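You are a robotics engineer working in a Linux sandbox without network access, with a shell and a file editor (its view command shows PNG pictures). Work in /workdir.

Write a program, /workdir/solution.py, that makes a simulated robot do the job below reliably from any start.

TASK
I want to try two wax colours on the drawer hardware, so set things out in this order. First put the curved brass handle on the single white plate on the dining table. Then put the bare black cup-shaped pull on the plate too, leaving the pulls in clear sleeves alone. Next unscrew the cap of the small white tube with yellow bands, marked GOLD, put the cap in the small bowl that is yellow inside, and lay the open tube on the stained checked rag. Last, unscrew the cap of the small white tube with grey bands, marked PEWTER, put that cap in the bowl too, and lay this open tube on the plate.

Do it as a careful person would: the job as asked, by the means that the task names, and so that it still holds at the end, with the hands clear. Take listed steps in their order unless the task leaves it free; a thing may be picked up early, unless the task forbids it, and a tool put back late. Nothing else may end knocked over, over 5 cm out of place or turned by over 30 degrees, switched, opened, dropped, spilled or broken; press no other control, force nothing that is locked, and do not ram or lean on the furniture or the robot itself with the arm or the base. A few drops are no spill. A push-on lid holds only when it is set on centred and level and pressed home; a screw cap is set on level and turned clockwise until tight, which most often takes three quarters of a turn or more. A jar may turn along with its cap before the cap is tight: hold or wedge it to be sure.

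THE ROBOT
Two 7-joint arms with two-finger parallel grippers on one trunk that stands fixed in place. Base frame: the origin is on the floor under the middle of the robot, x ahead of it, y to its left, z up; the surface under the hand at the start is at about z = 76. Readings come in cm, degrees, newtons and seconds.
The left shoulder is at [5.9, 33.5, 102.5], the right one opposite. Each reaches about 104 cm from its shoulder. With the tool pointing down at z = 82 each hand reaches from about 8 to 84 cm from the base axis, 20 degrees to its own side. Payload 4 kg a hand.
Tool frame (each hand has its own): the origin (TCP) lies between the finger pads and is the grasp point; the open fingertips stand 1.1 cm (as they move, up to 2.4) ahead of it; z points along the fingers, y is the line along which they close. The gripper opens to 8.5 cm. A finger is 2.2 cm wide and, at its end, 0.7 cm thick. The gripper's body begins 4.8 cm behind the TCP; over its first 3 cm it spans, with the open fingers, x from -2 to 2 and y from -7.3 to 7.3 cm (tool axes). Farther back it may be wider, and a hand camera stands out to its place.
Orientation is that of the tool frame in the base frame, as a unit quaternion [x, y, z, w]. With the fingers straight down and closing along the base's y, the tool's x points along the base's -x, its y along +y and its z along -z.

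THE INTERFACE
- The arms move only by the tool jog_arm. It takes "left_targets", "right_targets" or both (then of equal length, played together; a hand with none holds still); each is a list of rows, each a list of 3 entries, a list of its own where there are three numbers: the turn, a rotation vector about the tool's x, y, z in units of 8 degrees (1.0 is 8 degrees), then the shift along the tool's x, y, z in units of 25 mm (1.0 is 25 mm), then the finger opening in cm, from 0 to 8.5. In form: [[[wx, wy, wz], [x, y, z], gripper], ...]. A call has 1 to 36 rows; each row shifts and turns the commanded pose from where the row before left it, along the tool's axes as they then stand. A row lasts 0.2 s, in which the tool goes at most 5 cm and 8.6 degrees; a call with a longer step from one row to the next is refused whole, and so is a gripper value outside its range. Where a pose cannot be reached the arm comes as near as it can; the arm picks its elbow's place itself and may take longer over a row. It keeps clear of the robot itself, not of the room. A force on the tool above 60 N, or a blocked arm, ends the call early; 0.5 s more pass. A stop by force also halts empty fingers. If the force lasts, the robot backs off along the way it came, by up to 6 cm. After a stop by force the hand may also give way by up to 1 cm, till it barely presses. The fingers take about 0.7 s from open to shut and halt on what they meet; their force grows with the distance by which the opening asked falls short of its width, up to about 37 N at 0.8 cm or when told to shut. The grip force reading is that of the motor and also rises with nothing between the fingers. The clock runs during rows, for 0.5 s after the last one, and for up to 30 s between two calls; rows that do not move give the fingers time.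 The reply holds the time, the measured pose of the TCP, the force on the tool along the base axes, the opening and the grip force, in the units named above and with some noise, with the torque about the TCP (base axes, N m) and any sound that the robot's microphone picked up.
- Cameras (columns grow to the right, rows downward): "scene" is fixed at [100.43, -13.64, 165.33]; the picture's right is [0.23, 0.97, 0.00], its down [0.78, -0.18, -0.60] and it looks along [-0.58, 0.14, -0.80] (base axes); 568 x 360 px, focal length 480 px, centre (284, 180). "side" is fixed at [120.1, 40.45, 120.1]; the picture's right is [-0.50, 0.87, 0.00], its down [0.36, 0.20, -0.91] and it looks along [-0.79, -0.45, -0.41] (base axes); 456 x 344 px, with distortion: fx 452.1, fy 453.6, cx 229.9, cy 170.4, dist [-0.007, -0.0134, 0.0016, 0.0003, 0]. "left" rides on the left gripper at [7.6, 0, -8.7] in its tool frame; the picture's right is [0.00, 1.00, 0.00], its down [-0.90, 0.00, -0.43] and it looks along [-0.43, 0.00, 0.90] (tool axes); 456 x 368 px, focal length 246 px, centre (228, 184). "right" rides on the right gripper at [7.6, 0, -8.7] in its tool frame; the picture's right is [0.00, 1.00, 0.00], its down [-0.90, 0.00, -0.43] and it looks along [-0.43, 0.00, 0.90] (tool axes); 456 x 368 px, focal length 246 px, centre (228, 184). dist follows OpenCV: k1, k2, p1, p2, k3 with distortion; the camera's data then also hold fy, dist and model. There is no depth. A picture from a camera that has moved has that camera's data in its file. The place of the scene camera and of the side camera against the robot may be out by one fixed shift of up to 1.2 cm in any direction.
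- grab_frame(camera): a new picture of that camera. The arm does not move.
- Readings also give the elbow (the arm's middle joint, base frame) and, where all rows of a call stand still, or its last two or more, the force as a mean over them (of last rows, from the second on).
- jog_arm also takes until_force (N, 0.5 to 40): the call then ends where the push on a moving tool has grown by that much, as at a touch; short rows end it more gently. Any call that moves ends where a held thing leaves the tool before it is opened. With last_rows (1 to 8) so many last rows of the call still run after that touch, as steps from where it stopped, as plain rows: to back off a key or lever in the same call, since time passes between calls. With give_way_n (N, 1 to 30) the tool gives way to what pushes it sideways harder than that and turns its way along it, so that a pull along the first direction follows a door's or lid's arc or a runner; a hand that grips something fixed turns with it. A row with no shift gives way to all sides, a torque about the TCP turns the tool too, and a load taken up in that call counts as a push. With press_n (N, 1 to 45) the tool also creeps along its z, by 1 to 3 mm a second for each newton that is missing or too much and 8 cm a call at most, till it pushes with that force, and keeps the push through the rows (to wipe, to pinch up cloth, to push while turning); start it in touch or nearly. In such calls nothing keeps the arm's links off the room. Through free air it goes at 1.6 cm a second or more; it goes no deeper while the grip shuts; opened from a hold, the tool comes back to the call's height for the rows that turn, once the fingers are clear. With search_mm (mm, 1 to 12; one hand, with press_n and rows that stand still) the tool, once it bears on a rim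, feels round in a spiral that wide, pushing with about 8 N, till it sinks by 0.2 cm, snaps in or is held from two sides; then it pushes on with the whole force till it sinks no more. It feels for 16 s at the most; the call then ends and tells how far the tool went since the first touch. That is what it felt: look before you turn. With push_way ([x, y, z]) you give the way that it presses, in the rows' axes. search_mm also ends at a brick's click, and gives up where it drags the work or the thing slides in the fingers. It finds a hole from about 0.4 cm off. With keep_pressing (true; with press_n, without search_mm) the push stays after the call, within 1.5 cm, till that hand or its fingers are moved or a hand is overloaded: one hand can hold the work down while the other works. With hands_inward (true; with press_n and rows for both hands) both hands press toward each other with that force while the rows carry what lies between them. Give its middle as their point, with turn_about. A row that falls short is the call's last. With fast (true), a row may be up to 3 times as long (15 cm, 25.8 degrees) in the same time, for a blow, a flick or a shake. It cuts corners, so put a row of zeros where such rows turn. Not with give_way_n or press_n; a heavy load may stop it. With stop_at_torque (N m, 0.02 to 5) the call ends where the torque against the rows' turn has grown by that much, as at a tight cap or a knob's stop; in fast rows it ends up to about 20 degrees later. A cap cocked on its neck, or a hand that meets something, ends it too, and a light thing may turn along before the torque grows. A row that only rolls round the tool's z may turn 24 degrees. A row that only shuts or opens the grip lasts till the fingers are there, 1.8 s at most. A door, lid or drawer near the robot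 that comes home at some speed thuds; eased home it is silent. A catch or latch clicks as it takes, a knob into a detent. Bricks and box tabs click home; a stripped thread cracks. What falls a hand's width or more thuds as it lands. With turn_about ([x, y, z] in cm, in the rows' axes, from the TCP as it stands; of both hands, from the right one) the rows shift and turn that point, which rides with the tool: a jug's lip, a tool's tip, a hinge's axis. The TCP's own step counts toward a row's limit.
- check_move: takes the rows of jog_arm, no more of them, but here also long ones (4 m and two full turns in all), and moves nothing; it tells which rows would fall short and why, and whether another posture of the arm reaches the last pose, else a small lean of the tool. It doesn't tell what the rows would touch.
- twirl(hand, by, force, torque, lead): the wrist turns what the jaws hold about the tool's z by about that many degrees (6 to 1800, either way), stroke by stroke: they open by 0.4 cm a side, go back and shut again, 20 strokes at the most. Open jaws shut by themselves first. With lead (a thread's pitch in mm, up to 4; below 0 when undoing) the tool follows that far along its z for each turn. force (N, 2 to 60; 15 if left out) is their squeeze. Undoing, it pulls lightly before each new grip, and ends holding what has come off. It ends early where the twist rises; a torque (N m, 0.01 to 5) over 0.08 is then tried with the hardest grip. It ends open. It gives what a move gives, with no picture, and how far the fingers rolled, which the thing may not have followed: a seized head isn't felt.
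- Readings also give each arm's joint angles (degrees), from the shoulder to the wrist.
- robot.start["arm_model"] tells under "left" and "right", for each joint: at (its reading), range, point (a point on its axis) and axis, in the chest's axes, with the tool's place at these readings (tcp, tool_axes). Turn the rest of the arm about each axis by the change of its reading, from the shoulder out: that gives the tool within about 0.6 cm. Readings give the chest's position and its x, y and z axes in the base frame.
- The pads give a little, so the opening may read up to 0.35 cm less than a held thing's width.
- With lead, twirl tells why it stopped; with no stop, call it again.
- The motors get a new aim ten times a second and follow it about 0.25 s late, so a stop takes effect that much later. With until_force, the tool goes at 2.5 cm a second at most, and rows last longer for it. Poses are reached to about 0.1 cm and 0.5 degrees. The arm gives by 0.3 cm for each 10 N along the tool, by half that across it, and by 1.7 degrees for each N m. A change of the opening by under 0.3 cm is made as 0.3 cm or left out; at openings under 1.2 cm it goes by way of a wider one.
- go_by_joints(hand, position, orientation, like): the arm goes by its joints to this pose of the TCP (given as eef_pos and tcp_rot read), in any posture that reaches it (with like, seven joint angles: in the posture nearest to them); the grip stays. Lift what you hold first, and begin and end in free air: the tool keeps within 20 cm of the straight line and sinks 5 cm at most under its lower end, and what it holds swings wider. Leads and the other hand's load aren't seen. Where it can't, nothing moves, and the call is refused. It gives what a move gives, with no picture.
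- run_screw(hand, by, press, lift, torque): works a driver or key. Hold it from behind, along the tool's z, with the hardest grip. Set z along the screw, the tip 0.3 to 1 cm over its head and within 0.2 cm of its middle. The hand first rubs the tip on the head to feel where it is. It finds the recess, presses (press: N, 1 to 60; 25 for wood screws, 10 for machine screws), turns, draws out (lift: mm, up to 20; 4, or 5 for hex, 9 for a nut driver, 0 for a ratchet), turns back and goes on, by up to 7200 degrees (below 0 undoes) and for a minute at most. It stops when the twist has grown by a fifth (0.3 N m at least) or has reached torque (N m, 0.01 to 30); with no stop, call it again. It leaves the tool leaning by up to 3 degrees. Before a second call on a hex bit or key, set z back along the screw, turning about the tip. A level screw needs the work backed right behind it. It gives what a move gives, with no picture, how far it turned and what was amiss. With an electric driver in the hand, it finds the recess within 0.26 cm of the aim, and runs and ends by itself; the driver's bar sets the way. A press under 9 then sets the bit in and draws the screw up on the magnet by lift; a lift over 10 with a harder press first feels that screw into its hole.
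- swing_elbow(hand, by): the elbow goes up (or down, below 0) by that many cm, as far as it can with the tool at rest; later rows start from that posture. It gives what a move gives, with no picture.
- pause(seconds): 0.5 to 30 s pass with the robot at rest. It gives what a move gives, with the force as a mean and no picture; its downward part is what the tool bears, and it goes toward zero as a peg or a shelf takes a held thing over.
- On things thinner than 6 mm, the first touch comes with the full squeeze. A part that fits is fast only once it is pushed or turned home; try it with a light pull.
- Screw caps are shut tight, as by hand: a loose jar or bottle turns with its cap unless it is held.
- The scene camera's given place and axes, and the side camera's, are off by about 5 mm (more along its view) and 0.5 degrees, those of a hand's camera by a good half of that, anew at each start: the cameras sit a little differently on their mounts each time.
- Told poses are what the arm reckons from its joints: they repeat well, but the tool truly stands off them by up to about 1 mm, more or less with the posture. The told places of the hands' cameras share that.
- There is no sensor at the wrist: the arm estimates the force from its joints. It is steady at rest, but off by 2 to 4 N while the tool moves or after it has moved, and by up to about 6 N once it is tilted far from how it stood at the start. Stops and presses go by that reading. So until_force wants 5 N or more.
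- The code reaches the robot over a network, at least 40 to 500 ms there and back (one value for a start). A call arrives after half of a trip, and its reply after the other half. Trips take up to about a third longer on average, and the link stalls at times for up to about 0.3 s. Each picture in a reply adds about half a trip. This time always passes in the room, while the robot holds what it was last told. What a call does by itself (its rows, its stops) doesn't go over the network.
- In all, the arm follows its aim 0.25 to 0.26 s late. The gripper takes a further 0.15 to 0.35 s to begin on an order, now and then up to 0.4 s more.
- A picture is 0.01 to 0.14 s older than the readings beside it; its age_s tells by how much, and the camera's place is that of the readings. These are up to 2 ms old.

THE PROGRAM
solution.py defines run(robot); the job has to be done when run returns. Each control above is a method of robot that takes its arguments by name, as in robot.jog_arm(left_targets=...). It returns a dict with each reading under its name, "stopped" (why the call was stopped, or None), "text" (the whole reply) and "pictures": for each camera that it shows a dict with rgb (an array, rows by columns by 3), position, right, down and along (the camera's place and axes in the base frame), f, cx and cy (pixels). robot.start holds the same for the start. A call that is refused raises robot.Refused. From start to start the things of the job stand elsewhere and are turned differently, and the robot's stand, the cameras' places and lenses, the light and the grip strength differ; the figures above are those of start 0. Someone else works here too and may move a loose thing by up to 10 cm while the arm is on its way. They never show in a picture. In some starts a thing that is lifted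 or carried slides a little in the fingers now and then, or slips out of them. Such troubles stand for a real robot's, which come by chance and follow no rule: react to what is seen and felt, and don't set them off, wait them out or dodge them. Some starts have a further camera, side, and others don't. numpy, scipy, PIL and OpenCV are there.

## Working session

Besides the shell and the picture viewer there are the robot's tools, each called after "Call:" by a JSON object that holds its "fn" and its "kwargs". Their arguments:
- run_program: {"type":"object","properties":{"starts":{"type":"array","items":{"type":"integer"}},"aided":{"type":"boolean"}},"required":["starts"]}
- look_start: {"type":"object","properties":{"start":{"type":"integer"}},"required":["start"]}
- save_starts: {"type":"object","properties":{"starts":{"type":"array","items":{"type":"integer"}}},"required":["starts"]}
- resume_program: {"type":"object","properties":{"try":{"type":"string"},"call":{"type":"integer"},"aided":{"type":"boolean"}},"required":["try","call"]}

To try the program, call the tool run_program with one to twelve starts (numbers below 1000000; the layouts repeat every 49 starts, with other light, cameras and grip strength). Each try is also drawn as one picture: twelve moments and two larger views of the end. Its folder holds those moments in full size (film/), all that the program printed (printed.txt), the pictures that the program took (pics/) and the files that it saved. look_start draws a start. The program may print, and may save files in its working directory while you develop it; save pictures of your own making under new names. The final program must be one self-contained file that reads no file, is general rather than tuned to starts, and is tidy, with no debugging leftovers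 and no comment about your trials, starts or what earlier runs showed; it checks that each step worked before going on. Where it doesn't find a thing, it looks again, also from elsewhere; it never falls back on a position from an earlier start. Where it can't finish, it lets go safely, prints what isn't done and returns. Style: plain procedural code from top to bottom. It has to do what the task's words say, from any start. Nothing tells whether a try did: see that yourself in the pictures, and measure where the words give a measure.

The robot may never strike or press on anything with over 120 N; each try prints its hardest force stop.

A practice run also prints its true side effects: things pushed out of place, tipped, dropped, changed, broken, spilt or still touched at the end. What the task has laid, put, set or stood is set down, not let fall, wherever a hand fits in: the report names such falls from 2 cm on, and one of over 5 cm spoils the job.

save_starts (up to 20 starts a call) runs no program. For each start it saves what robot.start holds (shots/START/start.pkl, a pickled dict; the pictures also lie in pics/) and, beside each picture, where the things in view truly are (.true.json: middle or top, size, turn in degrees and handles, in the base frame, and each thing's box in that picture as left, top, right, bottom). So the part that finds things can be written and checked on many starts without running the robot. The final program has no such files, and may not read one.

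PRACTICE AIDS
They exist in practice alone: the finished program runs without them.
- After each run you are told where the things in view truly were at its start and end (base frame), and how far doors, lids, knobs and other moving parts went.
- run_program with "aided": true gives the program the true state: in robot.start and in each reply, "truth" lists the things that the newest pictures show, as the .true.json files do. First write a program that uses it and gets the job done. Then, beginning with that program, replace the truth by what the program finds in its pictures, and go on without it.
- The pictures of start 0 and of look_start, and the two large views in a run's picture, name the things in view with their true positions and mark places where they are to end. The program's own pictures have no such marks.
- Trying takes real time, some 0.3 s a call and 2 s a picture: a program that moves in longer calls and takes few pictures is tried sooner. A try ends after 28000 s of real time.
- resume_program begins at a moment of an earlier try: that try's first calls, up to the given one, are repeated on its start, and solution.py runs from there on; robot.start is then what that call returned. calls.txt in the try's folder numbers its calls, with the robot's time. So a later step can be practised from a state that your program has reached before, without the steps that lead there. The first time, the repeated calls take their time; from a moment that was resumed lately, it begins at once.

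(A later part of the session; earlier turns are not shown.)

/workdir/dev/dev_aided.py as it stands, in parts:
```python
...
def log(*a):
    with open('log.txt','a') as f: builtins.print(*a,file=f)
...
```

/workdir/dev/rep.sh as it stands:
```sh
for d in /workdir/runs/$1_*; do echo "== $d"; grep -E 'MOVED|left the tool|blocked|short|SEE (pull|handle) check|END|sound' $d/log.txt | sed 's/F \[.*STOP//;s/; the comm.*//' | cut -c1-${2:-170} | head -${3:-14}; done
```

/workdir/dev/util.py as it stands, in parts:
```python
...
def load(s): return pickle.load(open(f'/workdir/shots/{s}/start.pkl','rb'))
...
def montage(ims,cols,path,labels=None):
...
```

```bash
bash /workdir/dev/rep.sh 018
```

```text
== /workdir/runs/018_start10
SEE handle check [47.4, 8.5, 77.8] -87.0 3 
SEE pull check [40.6, 8.5, 77.6] 89.0 0 
END t 352.5 handle 2.8/77.4/8 pull 3.1/77.6/0 pewter 2.1/77.2/85 gold 0.9/76.9/85 caps 1.3/77.4/0 1.3/77.4/0
== /workdir/runs/018_start13
SEE handle check [38.9, 2.4, 77.8] -91.0 2 
SEE plate hold_pull [35.4, 2.5, 77.0] -100.0 0 MOVED 0.6
SEE pull check [32.3, 2.3, 77.6] 92.0 0 
END t 278.0 handle 3.5/77.8/2 pull 3.1/77.6/0 pewter 2.4/77.2/85 gold 1.3/76.9/86 caps 1.4/77.4/0 1.2/77.4/0
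== /workdir/runs/018_start15
SEE handle check [35.1, -10.6, 78.0] -91.0 1 
SEE pull check [27.2, -10.5, 77.6] 90.0 0 
  145.6 r 11 [ 27.4  -35.61  80.44] -123 [-0.  0.] g 0 1.48 30.9 F [-0.4, -0.6, 0.6] q [ 72.  62. -24.] e 126  right hand out of reach, approached as far as the arm can: 
END t 287.8 handle 4.7/78.0/1 pull 3.2/77.6/0 pewter 2.4/77.2/85 gold 0.8/76.9/85 caps 1.4/77.4/0 1.2/77.4/0
== /workdir/runs/018_start22
SEE handle check [44.4, -4.9, 78.0] -91.0 3 
SEE pull check [36.8, -4.8, 77.6] 93.0 0 
END t 317.2 handle 4.6/78.0/3 pull 3.1/77.6/0 pewter 2.8/77.2/85 gold 1.0/76.9/86 caps 1.1/77.4/0 1.3/77.4/0
== /workdir/runs/018_start28
SEE handle check [34.9, -15.6, 78.0] -89.0 1 
SEE pull check [27.3, -15.6, 77.6] 88.0 0 
  199.8 l 5 [ 47.25 -18.44  84.73] -160 [ 0. -0.] g 1.85 1.85 0.0  stopped in row 5 (left hand): the held thing left the tool
SEE pewter hover [45.0, -19.3, 76.7] 120.0 83 MOVED 1.6
END t 307.6 handle 3.5/77.8/1 pull 3.2/77.6/0 pewter 2.0/77.2/85 gold 0.8/76.9/85 caps 1.5/77.4/0 1.3/77.4/0
== /workdir/runs/018_start31
SEE handle check [49.6, 8.0, 77.9] -90.0 1 
SEE pull check [42.5, 8.5, 77.6] 80.0 0 
END t 291.1 handle 4.2/77.9/1 pull 3.1/77.6/0 pewter 2.3/77.2/85 gold 0.8/76.9/85 caps 1.4/77.4/0 1.2/77.4/0
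== /workdir/runs/018_start5
SEE handle check [43.2, -0.2, 78.0] -90.0 3 
SEE pull check [35.4, -0.2, 77.6] 90.0 0 
END t 292.9 handle 4.6/78.0/3 pull 3.2/77.6/0 pewter 2.3/77.2/85 gold 0.9/76.9/86 caps 1.4/77.4/0 1.2/77.4/0
== /workdir/runs/018_start8
SEE handle check [47.9, 2.8, 78.0] -91.0 1 
   44.7 l 3 [60.63 29.26 78.52] 179 [0. 0.] g 0.0 1.12 23.7  stopped in row 3 (left hand): the held thing left the tool
SEE pull check [40.1, 2.8, 77.6] 90.0 0 
END t 288.0 handle 4.7/78.0/1 pull 3.1/77.6/0 pewter 2.4/77.2/85 gold 1.1/76.9/86 caps 1.3/77.4/0 1.3/77.4/0
```

```bash
cd /workdir/dev; python3 - <<'E'
from util import *
fs=[];seen=set()
for d in sorted(glob.glob('/workdir/runs/01[568]_*')):
    s=d.split('start')[1]
    if s in seen: continue
    seen.add(s); fs+=glob.glob(d+'/*survey_left*')+glob.glob(d+'/*pull_hover*')[:1]
ims=[pickle.load(open(f,'rb'))['pic']['rgb'][:300] for f in fs]
ims=[(255*(i/255.)**.6).astype(np.uint8) for i in ims]
montage(ims,4,'/workdir/view/a.png',[f.split('/')[-2][9:] for f in fs])
E
```

```text
(no output)
```

View /workdir/view/a.png

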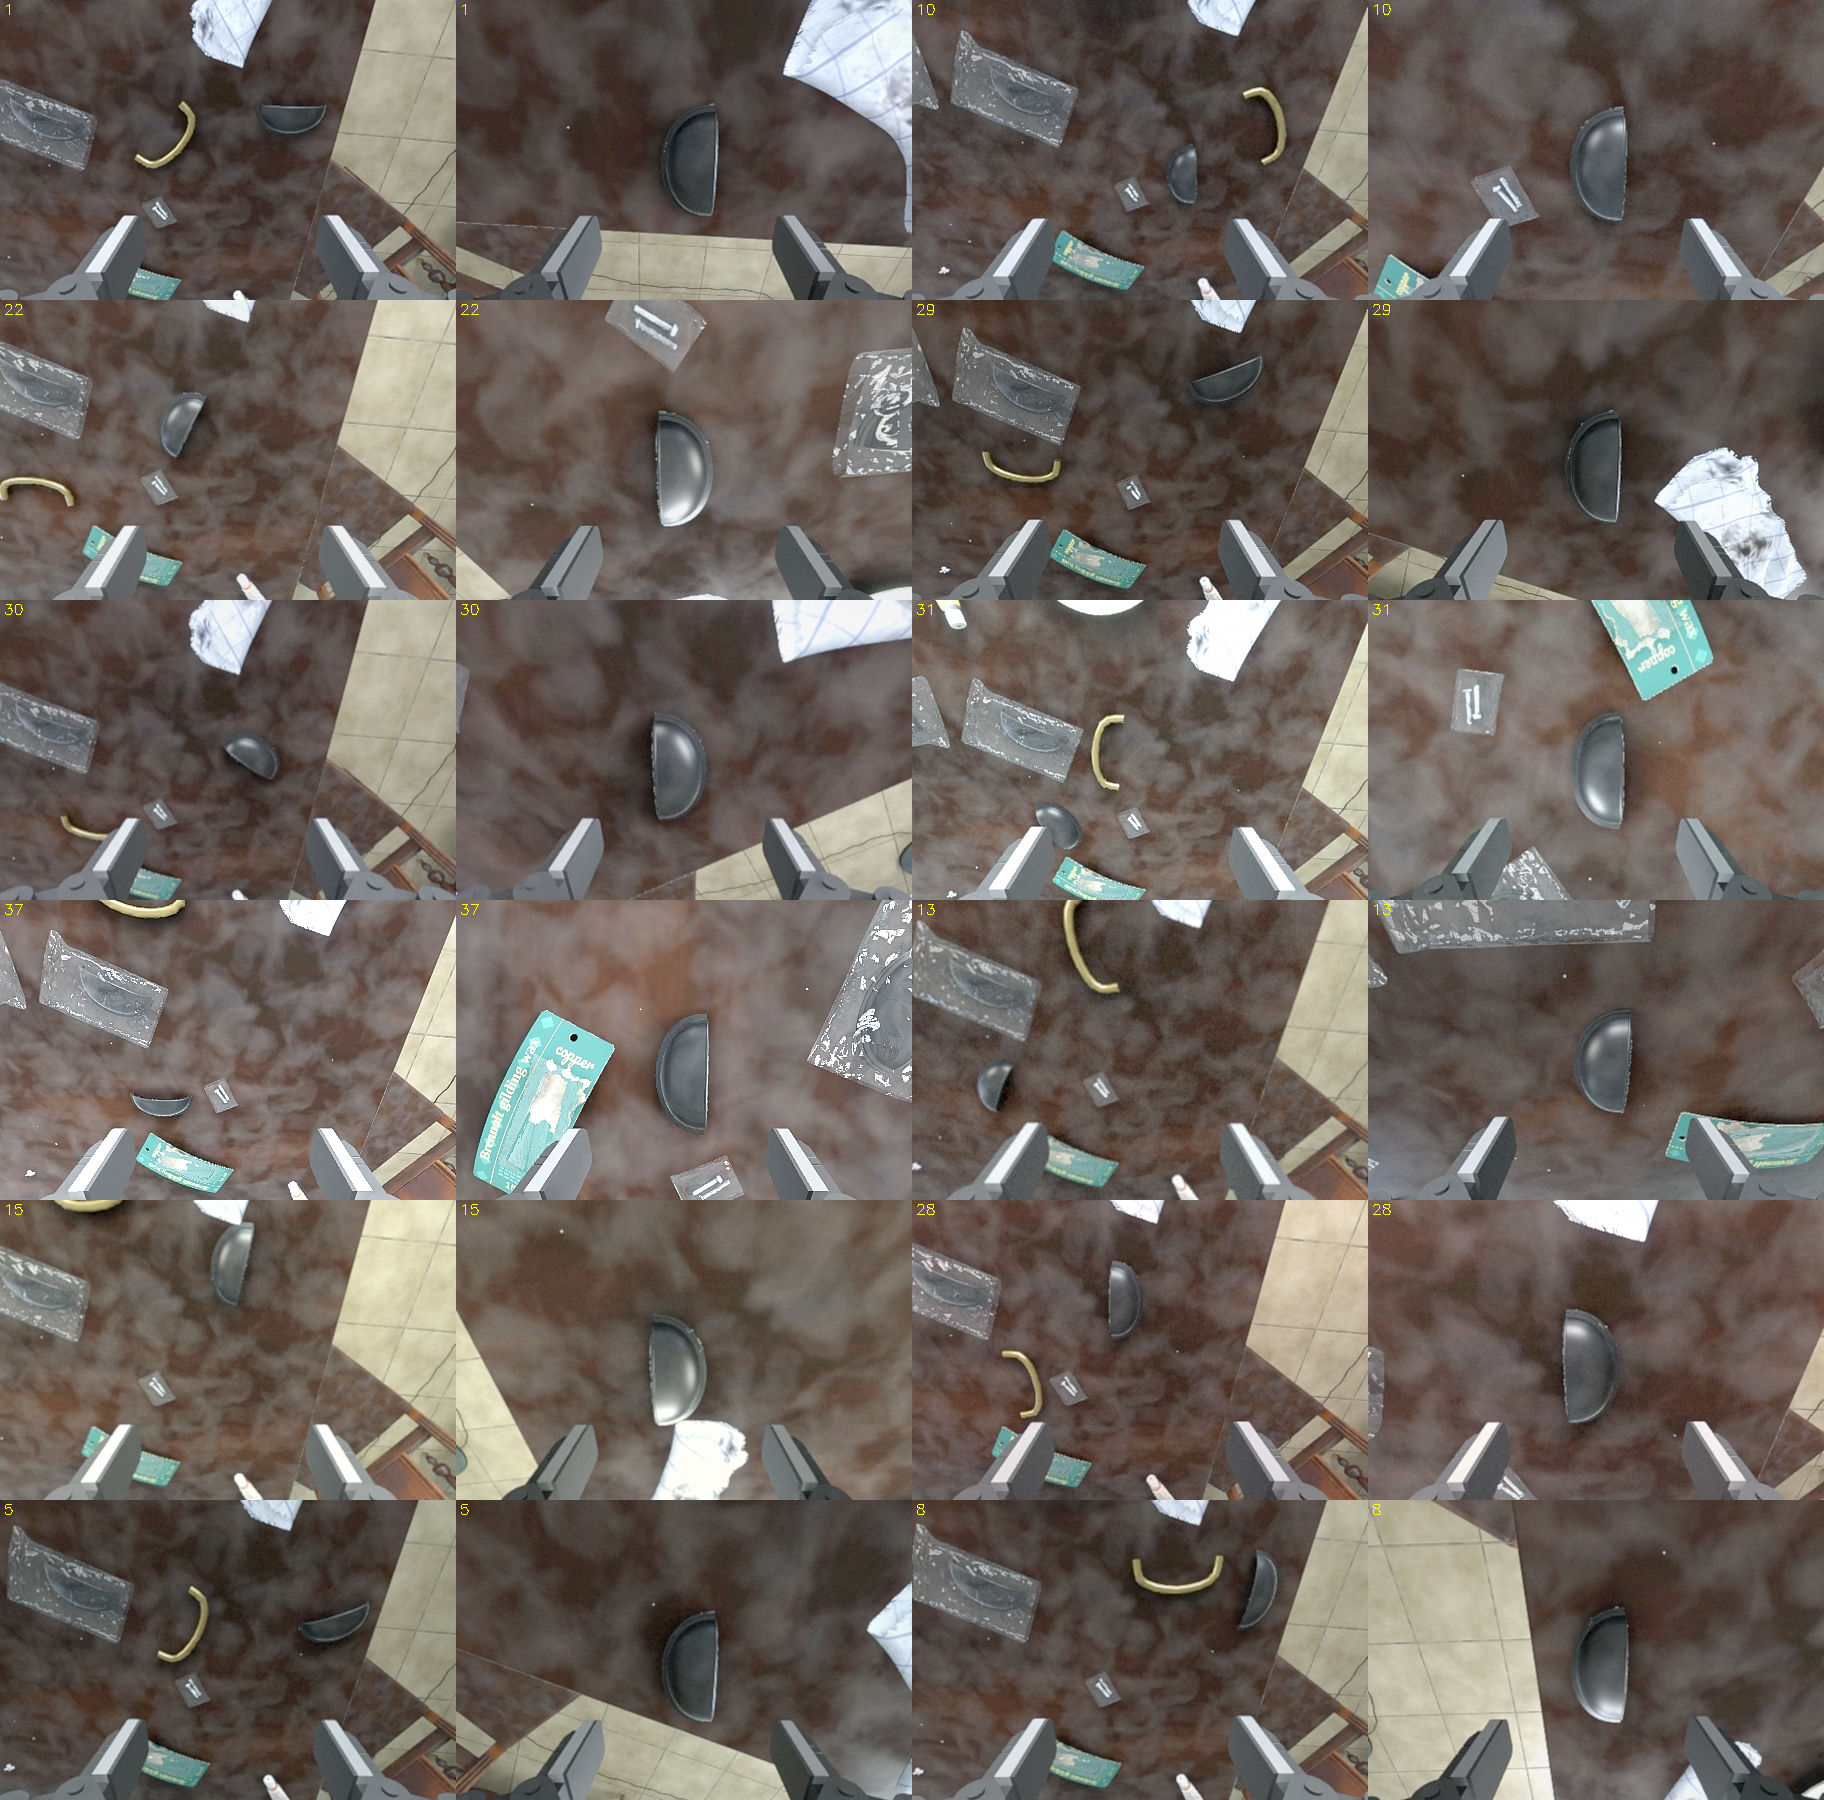

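```bash
cd /workdir/dev; python3 - <<'E'
from util import *
fs=[]
for s in (22,15,5,13,37):
    d=sorted(glob.glob(f'/workdir/runs/01[568]_start{s}'))[0]; fs+=glob.glob(d+'/*survey_left*')+glob.glob(d+'/*pull_hover*')[:1]
ims=[]
for f in fs:
    i=pickle.load(open(f,'rb'))['pic']['rgb'][:260].astype(np.float32)
    b=cv2.GaussianBlur(i,(0,0),1.2)+10
    red=np.log(b[...,0]/(b[...,1:].mean(2)))
    L=np.log(cv2.GaussianBlur(i.mean(2),(0,0),.8)+15)
    e=np.hypot(*np.gradient(L))
    ims+=[np.clip(100+red*700,0,255).astype(np.uint8),np.clip(e*2000,0,255).astype(np.uint8)]
montage(ims,4,'/workdir/view/a.png')
E
```

```text
(no output)
```

View /workdir/view/a.png

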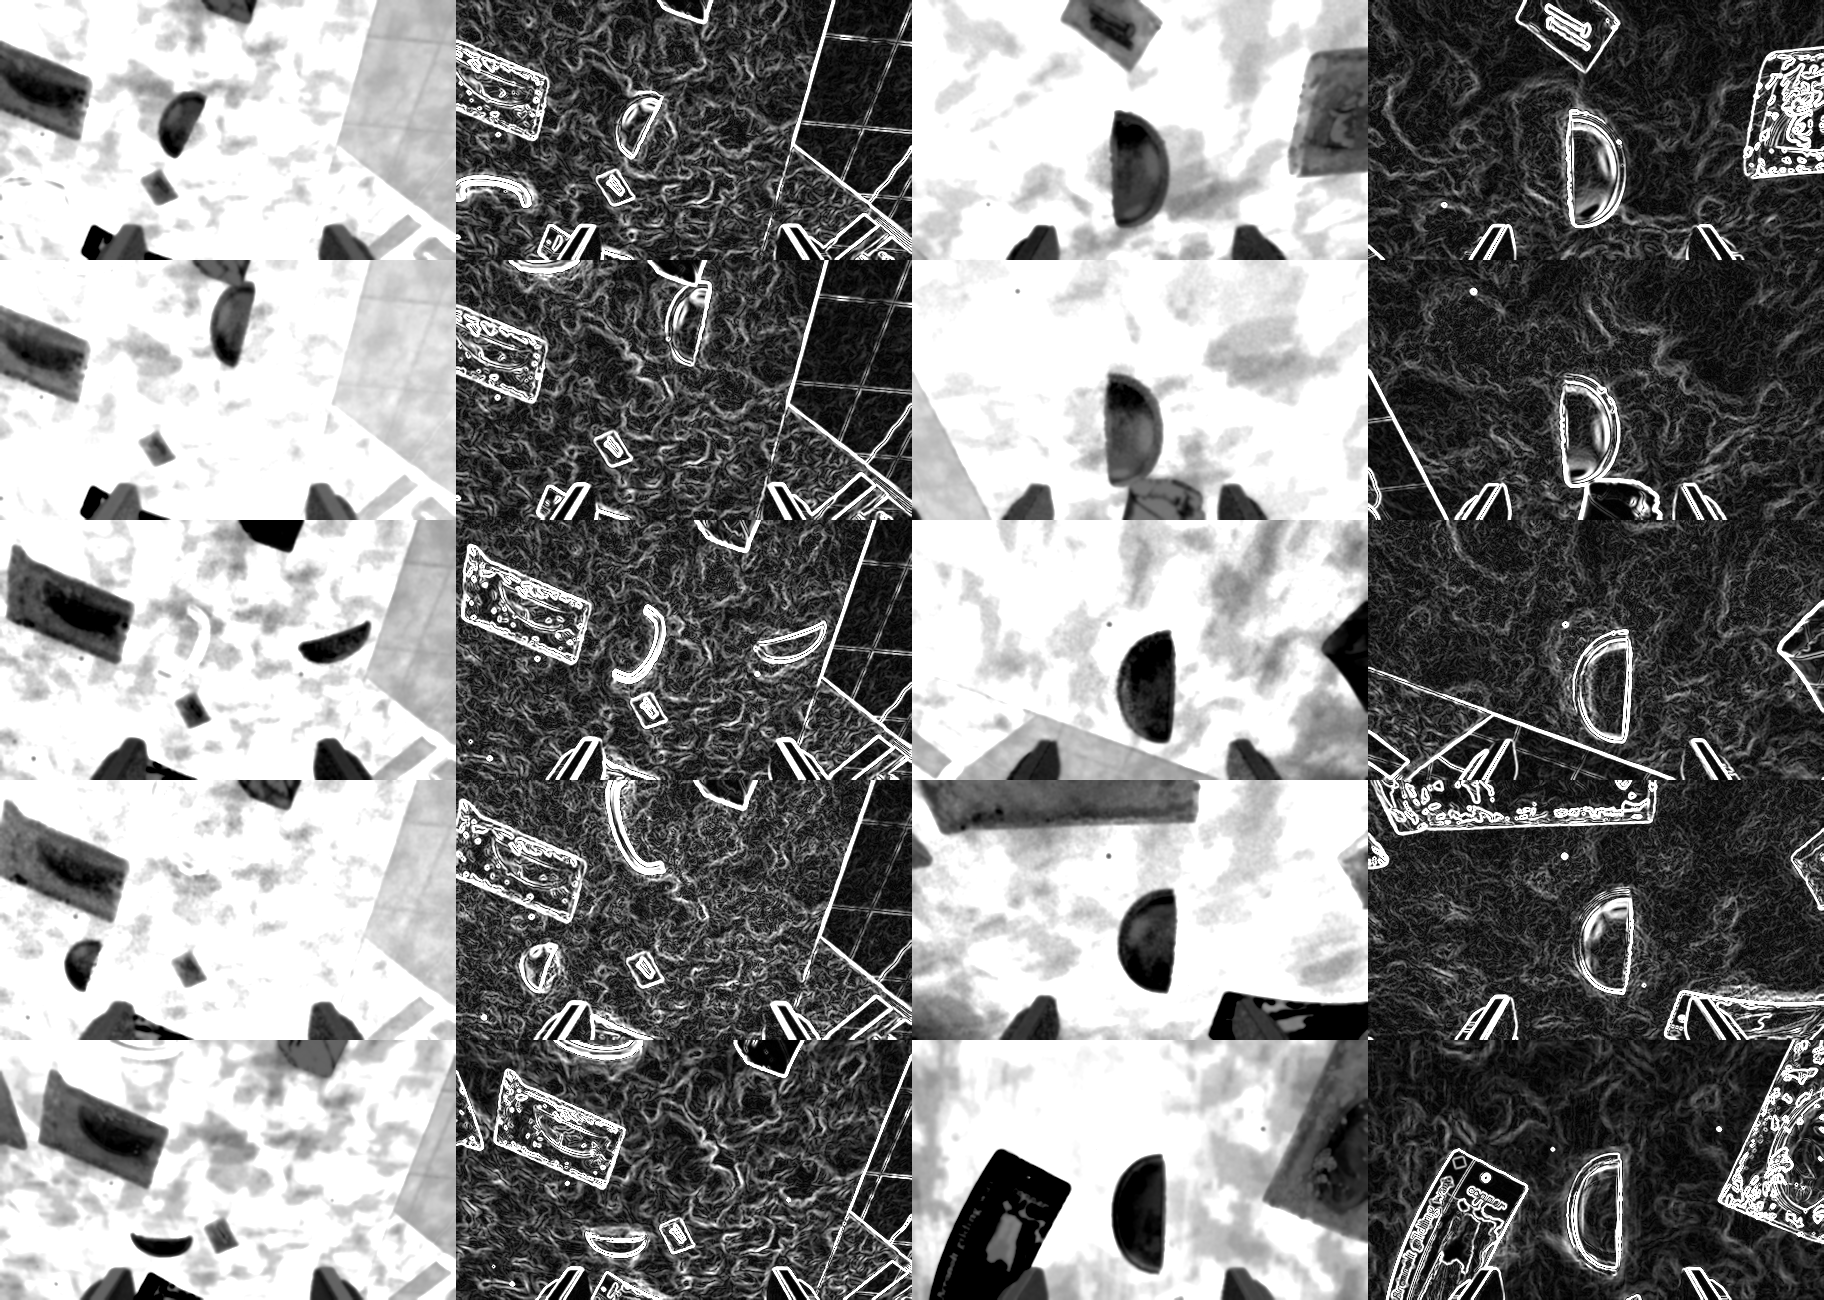

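```bash
cd /workdir; ls; ls dev runs | head -100; cat dev/p1_motion.py
```

```text
dev
pics
runs
shots
solution.py
start0
view
dev:
calib.py
calib2.py
dev_aided.py
exp1.py
lib0.py
p1_motion.py
p3_task.py
rep.sh
show.py
show2.py
util.py

runs:
003_start0
004_start0
005_start0
006_start0
007_start0
008_start0
009_start0
010_start0
011_start0
012_start0
013_start0
014_start0
015_start1
016_start10
016_start22
016_start29
016_start30
016_start31
016_start37
017_start37
018_start10
018_start13
018_start15
018_start22
018_start28
018_start31
018_start5
018_start8
"""Sets out a handle, a cup pull and two opened wax tubes. Units: cm, degrees, newtons."""
import itertools

import cv2
import numpy as np
from scipy import ndimage
from scipy.spatial.transform import Rotation

TABLE = 76.0
CARRY = TABLE + 8.5  # TCP height at which the fingers clear everything on the table
UP = np.array([0.0, 0.0, 1.0])

SIDE = {"left": 1, "right": -1}
OTHER = {"left": "right", "right": "left"}
SHOULDER = {hand: np.array([5.9, 33.5 * side, 102.5]) for hand, side in SIDE.items()}
PARK = {hand: np.array([42.0, 36.0 * side, 102.0]) for hand, side in SIDE.items()}
UPPER_ARM, FOREARM, WRIST = 42.1, 31.4, 30.95
OPEN = 8.5

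state = {}


# ---------------------------------------------------------------- geometry

def wrap(angle):
    return (angle + 180) % 360 - 180


def heading(angle):
    return np.array([np.cos(np.radians(angle)), np.sin(np.radians(angle)), 0.0])


def bearing(vector):
    return np.degrees(np.arctan2(vector[1], vector[0]))


def level(point, z):
    return np.array([point[0], point[1], z], float)


def apart(a, b):
    return np.hypot(a[0] - b[0], a[1] - b[1])


def turn(vector):
    return Rotation.from_rotvec(vector, degrees=True).as_matrix()


def orientation(yaw, lean=(0, 0, 0)):
    """Tool axes with the camera looking toward yaw and the fingers leaning from plumb by the vector lean."""
    return turn(np.cross(lean, UP)) @ turn(yaw * UP) @ np.diag([-1.0, 1.0, -1.0])


def yaw_and_lean(axes):
    lean = np.degrees(np.arccos(np.clip(-axes[2, 2], -1, 1))) * heading(bearing(axes[:, 2]))
    return bearing(-turn(np.cross(UP, lean)) @ axes[:, 0]), lean


def fingertip(gap):
    """How far the fingertips stand ahead of the TCP."""
    return np.interp(gap, [2.0, 4.0, 6.0, 7.5, 8.5], [2.38, 2.22, 1.88, 1.47, 1.07])


def lowest_tcp(axes, opening, floor):
    """The TCP height at which the fingers just clear the floor all the way while they shut."""
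    gaps = np.linspace(1.0, opening, 8)
    x, y, z = np.abs(axes[2])
    return floor + np.max(1.1 * x + (gaps / 2 + 0.7) * y + fingertip(gaps) * z)


def posture(hand, point, axes):
    """With the elbow up: the arm's stretch and bearing, the wrist's bend, and its roll from the stop."""
    span = point - WRIST * axes[:, 2] - SHOULDER[hand]
    stretch = np.linalg.norm(span)
    corner = (stretch ** 2 + FOREARM ** 2 - UPPER_ARM ** 2) / (2 * stretch * FOREARM)
    slope = np.arcsin(span[2] / stretch) - np.arccos(np.clip(corner, -1, 1))
    forearm = heading(bearing(span)) * np.cos(slope) + UP * np.sin(slope)
    hinge = np.cross(forearm, axes[:, 2]) @ axes
    roll = SIDE[hand] * np.degrees(np.arctan2(-hinge[0], hinge[1])) % 360
    return stretch, bearing(span), np.degrees(np.arccos(forearm @ axes[:, 2])), roll


def reachable(hand, point, axes):
    stretch, _, bend, roll = posture(hand, point, axes)
    return 26 < stretch < 72.3 and 15 < bend < 112 and 18 < roll < 342


# ---------------------------------------------------------------- moving

def reading(hand, name):
    return state["reply"][f"{hand}_{name}"]


def pose(hand):
    return np.array(reading(hand, "eef_pos"), float), Rotation.from_quat(reading(hand, "tcp_rot")).as_matrix()


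def wrist_roll(hand):
    return 180 - reading(hand, "joint angles")[6]


def roll_needed(hand, point, axes):
    return abs(posture(hand, point, axes)[3] - wrist_roll(hand))


def jog(hand, steps, opening=None, **stops):
    """Plays (turn, shift) steps in tool axes, easing the fingers to opening. Returns why it stopped, or None."""
    before = state["opening"][hand]
    state["opening"][hand] = before if opening is None else opening
    gaps = np.linspace(before, state["opening"][hand], len(steps) + 1)[1:]
    rows = [[[float(v) / 8 for v in spin], [float(v) / 2.5 for v in shift], float(gap)]
            for (spin, shift), gap in zip(steps, gaps)]
    for first in range(0, len(rows), 36):
        state["reply"] = state["robot"].jog_arm(**{f"{hand}_targets": rows[first:first + 36]}, **stops)
        if state["reply"]["stopped"]:
            break
    return state["reply"]["stopped"]


def grip(hand, opening):
    state["opening"][hand] = opening
    jog(hand, [((0, 0, 0), (0, 0, 0))] * 3)
    return reading(hand, "finger_gap")


def holds(hand):
    return reading(hand, "finger_gap") > max(0.25, state["opening"][hand] + 0.07) and reading(hand, "grip_force") > 0.7


def move(hand, point, axes=None, step=3.5, **options):
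    """Goes in a straight line, turning the way round that keeps the wrist off its stop."""
    here, now = pose(hand)
    axes = now if axes is None else axes
    yaw0, lean0 = yaw_and_lean(now)
    yaw1, lean1 = yaw_and_lean(axes)
    _, arm1, _, roll1 = posture(hand, point, axes)
    expected = arm1 - posture(hand, here, now)[1] + SIDE[hand] * (roll1 - wrist_roll(hand))
    swing = wrap(yaw1 - yaw0)
    if abs(swing) > 3:
        swing = expected + wrap(swing - expected)
    count = int(max(np.linalg.norm(point - here) / step, (abs(swing) + np.linalg.norm(lean1 - lean0)) / 8.3)) + 1
    steps = []
    for part in np.arange(1, count + 1) / count:
        then = orientation(yaw0 + part * swing, lean0 + part * (lean1 - lean0))
        steps.append((Rotation.from_matrix(now.T @ then).as_rotvec(degrees=True), now.T @ (point - here) / count))
        now = then
    return jog(hand, steps, **options)


def roll_hand(hand, angle, ahead=0.0):
    count = int(abs(angle) / (8.5 if ahead else 20)) + 1
    return jog(hand, [((0, 0, angle / count), (0, 0, ahead / count))] * count)


def rise(hand, z=CARRY):
    here, _ = pose(hand)
    if here[2] < z - 0.3:
        move(hand, level(here, z), step=2.0)


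def raise_elbow(hand):
    """Brings an arm that is twisted at the shoulder into the plain elbow-up posture."""
    joints = reading(hand, "joint angles")
    if abs(joints[2]) < 80:
        return
    rise(hand, PARK[hand][2])
    point, axes = pose(hand)
    _, arm, bend, roll = posture(hand, point, axes)
    try:
        state["reply"] = state["robot"].go_by_joints(
            hand=hand, position=point.tolist(), orientation=Rotation.from_matrix(axes).as_quat().tolist(),
            like=[float(angle) for angle in (-SIDE[hand] * arm, 20, 0, 160 - bend, 0, bend, 180 - roll)])
    except state["robot"].Refused:
        state["reply"] = state["robot"].swing_elbow(hand=hand, by=20)


def park(hand, y=0.0):
    point = PARK[hand].copy()
    point[1] = SIDE[hand] * max(SIDE[hand] * y, abs(point[1]))
    if holds(hand):
        point[2] = CARRY
    rise(hand)
    move(hand, point, orientation(bearing(point - SHOULDER[hand]) + SIDE[hand] * np.clip(wrist_roll(hand), 40, 320)))


def travel(hand, point, axes):
    """Goes through free air, first sending the other hand out of the way. Returns whether it arrived."""
    if SIDE[hand] * (point[1] - pose(OTHER[hand])[0][1]) < 26:
        park(OTHER[hand], point[1] - SIDE[hand] * 32)
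    rise(hand)
    if move(hand, point, axes) and not holds(hand):
        move(hand, point, axes)
    return np.linalg.norm(pose(hand)[0] - point) < 0.8
```

```bash
cd /workdir; cat dev/p3_task.py; cat dev/dev_aided.py
```

```text
# ---------------------------------------------------------------- picking up and setting down

# Where a thing can be pinched: (place in its own frame, direction of its length there, cost).
HOLDS = {
    "handle": [((0, 0), 90, 0), ((-0.38, 3.0), 107, 6), ((-0.38, -3.0), 73, 6), ((-1.0, 4.45), 132, 14),
               ((-1.0, -4.45), 48, 14), ((-2.6, 5.05), 180, 12), ((-2.6, -5.05), 0, 12)],
    "pull": [((0, 0), 90, 0)],
    "gold": [((0.8, 0), 0, 0)],
    "pewter": [((0.8, 0), 0, 0)],
}
OPENING = {"handle": 3.0, "pull": 5.6, "gold": 4.2, "pewter": 4.2}
SHUT = {"handle": 0.0, "pull": 0.0, "gold": 1.85, "pewter": 1.85}


def plan_grasps(name, place, hands, flips=(0, 180)):
    """The reachable grasps (hand, TCP, axes) of a thing lying at place, best first."""
    centre, angle = place
    found = []
    for hand, (spot, along, cost), flip in itertools.product(hands, HOLDS[name], flips):
        target = centre + turn(angle * UP) @ level(spot, 0)
        yaw = angle + along + flip
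        for pitch, bank in itertools.product(range(-32, 33, 4), range(-16, 17, 4)):
            axes = orientation(yaw, pitch * heading(yaw) + bank * heading(yaw + 90))
            z = lowest_tcp(axes, OPENING[name], centre[2] + 0.1)
            point = level(target, centre[2] + 0.6) + axes[:, 2] * (z - centre[2] - 0.6) / axes[2, 2]
            if reachable(hand, point, axes) and reachable(hand, point - 7 * axes[:, 2], axes):
                effort = cost + abs(pitch) + 2 * abs(bank) + bank ** 2 / 6 + roll_needed(hand, point, axes) / 60
                found.append((effort + posture(hand, point, axes)[0] / 10, hand, point, axes))
    return [grasp[1:] for grasp in sorted(found, key=lambda grasp: grasp[0])]


def carried_to(grasp, place, goal):
    """The TCP and axes that bring a thing, grasped where it lay at place, to goal."""
    spin = turn((goal[1] - place[1]) * UP)
    return goal[0] + spin @ (grasp[1] - place[0]), spin @ grasp[2]


def pick_up(name, choose):
    """Hovers over a thing, looks again, and lifts it with the grasp that choose(place) gives."""
    place = locate(name)
    for _ in range(8):
        hand, point, axes = choose(place)
        state["opening"][hand] = OPEN
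        travel(hand, point - 7 * axes[:, 2], axes)
        seen = see(name, hand, "hover")
        if seen is None:
            place = locate(name, afresh=True)
            continue
        close = apart(seen[0], place[0]) < 2.0 and abs(wrap(seen[1] - place[1])) < 25
        place = seen
        grasp = choose(place)
        if not close or grasp[0] != hand:
            continue
        _, point, axes = grasp
        state["opening"][hand] = OPENING[name]
        move(hand, point - 3.5 * axes[:, 2], axes, step=1.0)
        move(hand, point, axes, step=0.5, until_force=8)
        if pose(hand)[0][2] < point[2] + 0.4:
            grip(hand, SHUT[name])
        move(hand, point - 6.5 * axes[:, 2], axes, step=1.5)
        if holds(hand):
            return grasp, place
    raise RuntimeError(f"could not pick up the {name}")


def set_down(hand, point, axes, wider, slide=(0, 0, 0)):
    """Lowers the held thing till it touches or is at point, lets go and rises."""
    move(hand, point + 3.0 * UP, axes, step=2.0)
    if holds(hand):
        if move(hand, point, axes, step=0.3, until_force=5):
            move(hand, pose(hand)[0] + 0.12 * UP)
        opening = reading(hand, "finger_gap") + wider
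        if np.any(slide):
            move(hand, pose(hand)[0] + slide, step=0.2, opening=opening)
        grip(hand, opening)
        move(hand, pose(hand)[0] - 3 * axes[:, 2], step=1.0)
    rise(hand)


def plate_pose(name, grasp, place, plate, side):
    """The TCP and axes that set a thing on the plate, on the given side of its middle and bulging outward."""
    if name == "handle":
        return carried_to(grasp, place, (level(plate + 6.1 * heading(side), TABLE + 1.0), side))
    edge = level(plate + 4.9 * heading(side), TABLE + 0.4)
    point, axes = carried_to(grasp, place, (edge, side))
    lean = np.interp(reading(grasp[0], "finger_gap"), [0.7, 1.05], [35, 25])
    tip = turn(np.cross((lean - yaw_and_lean(axes)[1] @ heading(side)) * heading(side), UP))
    return edge + tip @ (point - edge), tip @ axes


def put_on_plate(name, sides):
    def placing(grasp, place, plate):
        for side in sides:
            point, axes = plate_pose(name, grasp, place, plate, side)
            if reachable(grasp[0], point, axes) and reachable(grasp[0], level(point, CARRY), axes):
                return side, point, axes

    def choose(place):
        for grasp in plan_grasps(name, place, SIDE):
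            if placing(grasp, place, locate("plate")[0]):
                return grasp
        raise RuntimeError(f"the {name} is out of reach")

    for _ in range(4):
        grasp, place = pick_up(name, choose)
        hand = grasp[0]
        for _ in range(3):
            plate = locate("plate")[0]
            side, point, axes = placing(grasp, place, plate)
            travel(hand, level(point, CARRY), axes)
            seen = see("plate", hand, "hold_" + name) or locate("plate", afresh=True)
            if apart(seen[0], plate) < 2.0 or not holds(hand):
                break
        side, point, axes = placing(grasp, place, seen[0])
        if not holds(hand):
            continue
        if name == "handle":
            set_down(hand, point, axes, 1.2)
        else:
            set_down(hand, point, axes, 3.3, -1.4 * heading(side) + 0.4 * UP)
        state["opening"][hand] = OPEN
        travel(hand, level(seen[0], CARRY + 5) + 3 * heading(yaw_and_lean(axes)[0]), orientation(yaw_and_lean(axes)[0]))
        got = see(name, hand, "check")
        if got and apart(got[0], seen[0]) < 7:
            return side
    raise RuntimeError(f"could not put the {name} on the plate")


# ---------------------------------------------------------------- the tubes

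def work_spot():
    """A place for the two hands to meet, over bare table."""
    things = [(locate("plate")[0], 8.5), (locate("bowl")[0], 8.0), (locate("rag")[0], 10.0)]
    spots = [np.array([x, y, CARRY]) for x in range(44, 56, 2) for y in range(-16, 1, 2)]
    return max(spots, key=lambda spot: min(8.0, *(apart(spot, c) - r for c, r in things)) - apart(spot, (48, -9)) / 10)


def take_tube(name):
    def choose(place):
        for hands, flips in ((["left"], [180]), (["right"], [0, 180])):
            for grasp in plan_grasps(name, place, hands, flips)[:1]:
                if np.linalg.norm(yaw_and_lean(grasp[2])[1]) < 5 or hands == ["right"]:
                    return grasp
        raise RuntimeError(f"the {name} tube is out of reach")

    for _ in range(3):
        grasp, place = pick_up(name, choose)
        if grasp[0] == "left":
            state.setdefault("goldplace", place)
            return
        goal = state["goldplace"]
        point, axes = carried_to(grasp, place, goal)
        travel("right", level(point, CARRY), axes)
        set_down("right", point, axes, 1.5)
        state["places"][name] = goal
    raise RuntimeError(f"could not bring the {name} tube into reach")


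def hold_lightly():
    """Regrips the tube with a force too small to press wax out of it."""
    width = reading("left", "finger_gap")
    opening = width - 0.22
    for attempt in range(5):
        grip("left", width + 0.5)
        gap = grip("left", opening)
        force = reading("left", "grip_force")
        if force < 3.8:
            opening = min(opening - 0.04, gap - 0.2)
        elif force > 8.5 and attempt < 2:
            opening += 0.04
        else:
            return


def grip_cap():
    """Shuts the right hand on the cap, feeling by the width whether it is too deep or short of it."""
    for _ in range(4):
        gap = grip("right", 0)
        if 1.3 < gap < 1.62:
            return True
        grip("right", 3.6)
        if not holds("left"):
            break
        roll_hand("right", 0, 0.5 if gap < 1.3 else -0.35)
    return False


def unscrew(name):
    axes = orientation(80, -33 * heading(80))
    travel("left", work_spot() + 3 * heading(80), axes)
    if not holds("left"):
        return False
    tip = see_tube_tip(name, "edge")
    facing = orientation(-100, 50 * heading(80))
    out = -facing[:, 2]
    upright = facing @ turn([0, 0, 90])
    state["opening"]["right"] = 4.0
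    move("right", tip + 14 * out, upright)
    move("right", tip + 4.0 * out, upright)
    dbg("pre", name)
    move("right", tip + 1.35 * out, upright, step=0.5, until_force=8)
    if not grip_cap():
        return False
    grip("left", 4.0)
    roll_hand("right", 90)
    move("left", pose("right")[0] - 5.45 * out - 1.0 * axes[:, 2], axes, step=1.0)
    grip("left", 0)
    dbg("face", name)
    if not holds("left"):
        return False
    grip("right", 3.2)
    see_tube_tip(name, "face")
    roll_hand("right", 90)
    for stroke in range(3):
        if not grip_cap():
            return False
        if stroke == 2:
            hold_lightly()
        roll_hand("right", -230, -0.12)
        dbg(stroke, name)
        if stroke < 2:
            grip("right", 2.8)
            roll_hand("right", 230)
    move("right", pose("right")[0] + 2.0 * out, step=0.2, until_force=5)
    move("right", pose("right")[0] + 2.0 * heading(-100))
    dbg("off", name)
    see_tube_tip(name, "open")
    if not (holds("left") and holds("right")):
        raise RuntimeError("lost at pull-off")
    return True


def put_cap_in_bowl(offset):
    for _ in range(3):
        bowl = locate("bowl")[0]
        yaw = bearing(bowl - SHOULDER["right"]) - 120
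        axes = orientation(yaw)
        travel("right", level(bowl, CARRY), axes)
        seen = see("bowl", "right", "hold_cap") or locate("bowl", afresh=True)
        if apart(seen[0], bowl) < 2.0:
            break
    set_down("right", level(seen[0], TABLE + 2.9) + offset * heading(yaw), axes, 0.9)
    state["opening"]["right"] = OPEN
    travel("right", level(seen[0], CARRY + 2) + 5 * heading(yaw), axes)
    see("bowl", "right", "check_cap")


def lay_tube(name, where, angles, shift):
    for _ in range(3):
        centre = locate(where)[0]
        options = [orientation(a + 180, 7 * heading(a + 180)) for a in angles]
        axes = min((o for o in options if reachable("left", level(centre, CARRY), o)),
                   key=lambda o: roll_needed("left", level(centre, CARRY), o))
        travel("left", level(centre + shift, CARRY), axes)
        seen = see(where, "left", "hold_" + name) or locate(where, afresh=True)
        if apart(seen[0], centre) < 2.0:
            break
    dbg("lay", name)
    set_down("left", level(seen[0] + shift + 0.8 * axes[:, 0], TABLE + (3.05 if where == "plate" else 3.2)), axes, 1.2)
    state["opening"]["left"] = OPEN
    yaw = yaw_and_lean(axes)[0]
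    travel("left", level(seen[0], CARRY + 5) + 3 * heading(yaw), orientation(yaw))
    see(name, "left", "check")


def run(robot):
    state.update(robot=robot, reply=robot.start, opening={hand: OPEN for hand in SIDE}, places={})
    for hand in SIDE:
        raise_elbow(hand)
    begin()
    side = put_on_plate("handle", sorted(range(-180, 180, 10), key=abs))
    put_on_plate("pull", [side + 180 + d for d in (0, 8, -8, 16, -16)])
    for name in ("gold", "pewter"):
        for _ in range(3):
            take_tube(name)
            if unscrew(name):
                break
            park("right")
        move("left", pose("left")[0] + 6 * heading(80))
        put_cap_in_bowl(1.3 if name == "gold" else -1.3)
        if name == "gold":
            lay_tube(name, "rag", [locate("rag")[1], locate("rag")[1] + 180], 0 * UP)
        else:
            lay_tube(name, "plate", [side + 90, side - 90], 1.6 * heading(side))
    for hand in SIDE:
        park(hand)
    end()


# ---------------------------------------------------------------- DEV
import pickle, builtins
def log(*a):
    with open('log.txt','a') as f: builtins.print(*a,file=f)
def truths(n): return [t for t in state['reply'].get('truth',[]) if t['name']==n]
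NAMES=dict(handle='curved brass handle',pull='cup pull',gold='gold wax tube',pewter='pewter wax tube',plate='tea plate',bowl='small bowl',rag='checked rag')
def true_place(name):
    t=truths(NAMES[name])[0]; c=level(t['centre'],TABLE)
    if name=='handle': return c+1.25*heading(t['yaw']+90),t['yaw']+90
    if name=='pull': return c,t['yaw']+90
    if name in('gold','pewter'):
        a,k=capof(name); return c,(bearing(k-a) if apart(a,k)<4.6 else t['yaw']-90)
    if name=='rag':
        k=np.array(t['own_corners']); return c+[.5,-1.1,0],bearing(k[2]+k[3]-k[0]-k[1])
    return c,0
def save(tag,pic,cam):
    n=state['n']=state.get('n',0)+1
    pickle.dump(dict(pic=pic,cam=cam,reply={k:v for k,v in state['reply'].items() if k not in('pictures','text')}),open(f'p{n:02d}_{tag}_{cam}.pkl','wb'))
def snap(tag,cam): save(tag,state['robot'].grab_frame(camera=cam)['pictures'][cam],cam)
def locate(name,afresh=False):
    if afresh or name not in state['places']: state['places'][name]=true_place(name)
    return state['places'][name]
def see(name,hand,tag):
    snap(name+'_'+tag,hand); old=locate(name); new=locate(name,True); t=truths(NAMES[name])[0]
    log('SEE',name,tag,t['centre'],t.get('yaw'),t.get('tilt'),'MOVED %.1f'%apart(old[0],new[0]) if apart(old[0],new[0])>.5 and tag!='check' else '')
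    return new
def capof(name):
    c=np.array(truths(NAMES[name])[0]['centre'])
    return c,np.array(min(truths('tube cap'),key=lambda t:np.linalg.norm(t['centre']-c))['centre'])
def see_tube_tip(name,tag):
    snap('tip_'+tag,'left'); c,k=capof(name)
    return k+.7*(k-c)/np.linalg.norm(k-c)
def dbg(tag,name):
    c,k=capof(name); pl,Rl=pose('left'); pr,Rr=pose('right')
    log('DBG',tag,'d',round(np.linalg.norm(k-c),2),'tubeL',np.round(Rl.T@(c-pl),1),'capL',np.round(Rl.T@(k-pl),1),'capR',np.round(Rr.T@(k-pr),1),'gaps',reading('left','finger_gap'),reading('left','grip_force'),reading('right','finger_gap'),reading('right','grip_force'))
_jog=jog
def jog(hand,steps,**stops):
    r=_jog(hand,steps,**stops)
    log('  %5.1f'%state['reply']['clock'],hand[0],len(steps),np.round(pose(hand)[0],2),round(yaw_and_lean(pose(hand)[1])[0]),np.round(yaw_and_lean(pose(hand)[1])[1][:2]),'g',round(state['opening'][hand],2),reading(hand,'finger_gap'),reading(hand,'grip_force'),'F',reading(hand,'ft_force'),'q',np.round(reading(hand,'joint angles')[4:]),'e',round(reading(hand,'elbow')[2]),('STOP '+r[:90]) if r else '',*[l for l in state['reply']['text'].split('\n') if 'sound' in l.lower() or 'short' in l.lower()])
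    return r
def begin():
    for cam,pic in state['robot'].start['pictures'].items(): save('start',pic,cam)
    if SURVEY:
        for hand,p,yaw in (('left',(66,14,101),5),('right',(68,-12,99),-5)):
            travel(hand,np.array(p,float),orientation(yaw)); snap('survey',hand)
def end():
    snap('end','scene')
    p=np.array(truths('tea plate')[0]['centre']); b=np.array(truths('small bowl')[0]['centre'])
    f=lambda n,c,k=0:(lambda t:'%.1f/%.1f/%d'%(apart(t['centre'],c),t['centre'][2],t['tilt']))(truths(n)[k])
    log('END t',state['reply']['clock'],'handle',f(NAMES['handle'],p),'pull',f('cup pull',p),'pewter',f(NAMES['pewter'],p),'gold',f(NAMES['gold'],true_place('rag')[0]),'caps',f('tube cap',b),f('tube cap',b,1))
SURVEY=True
```

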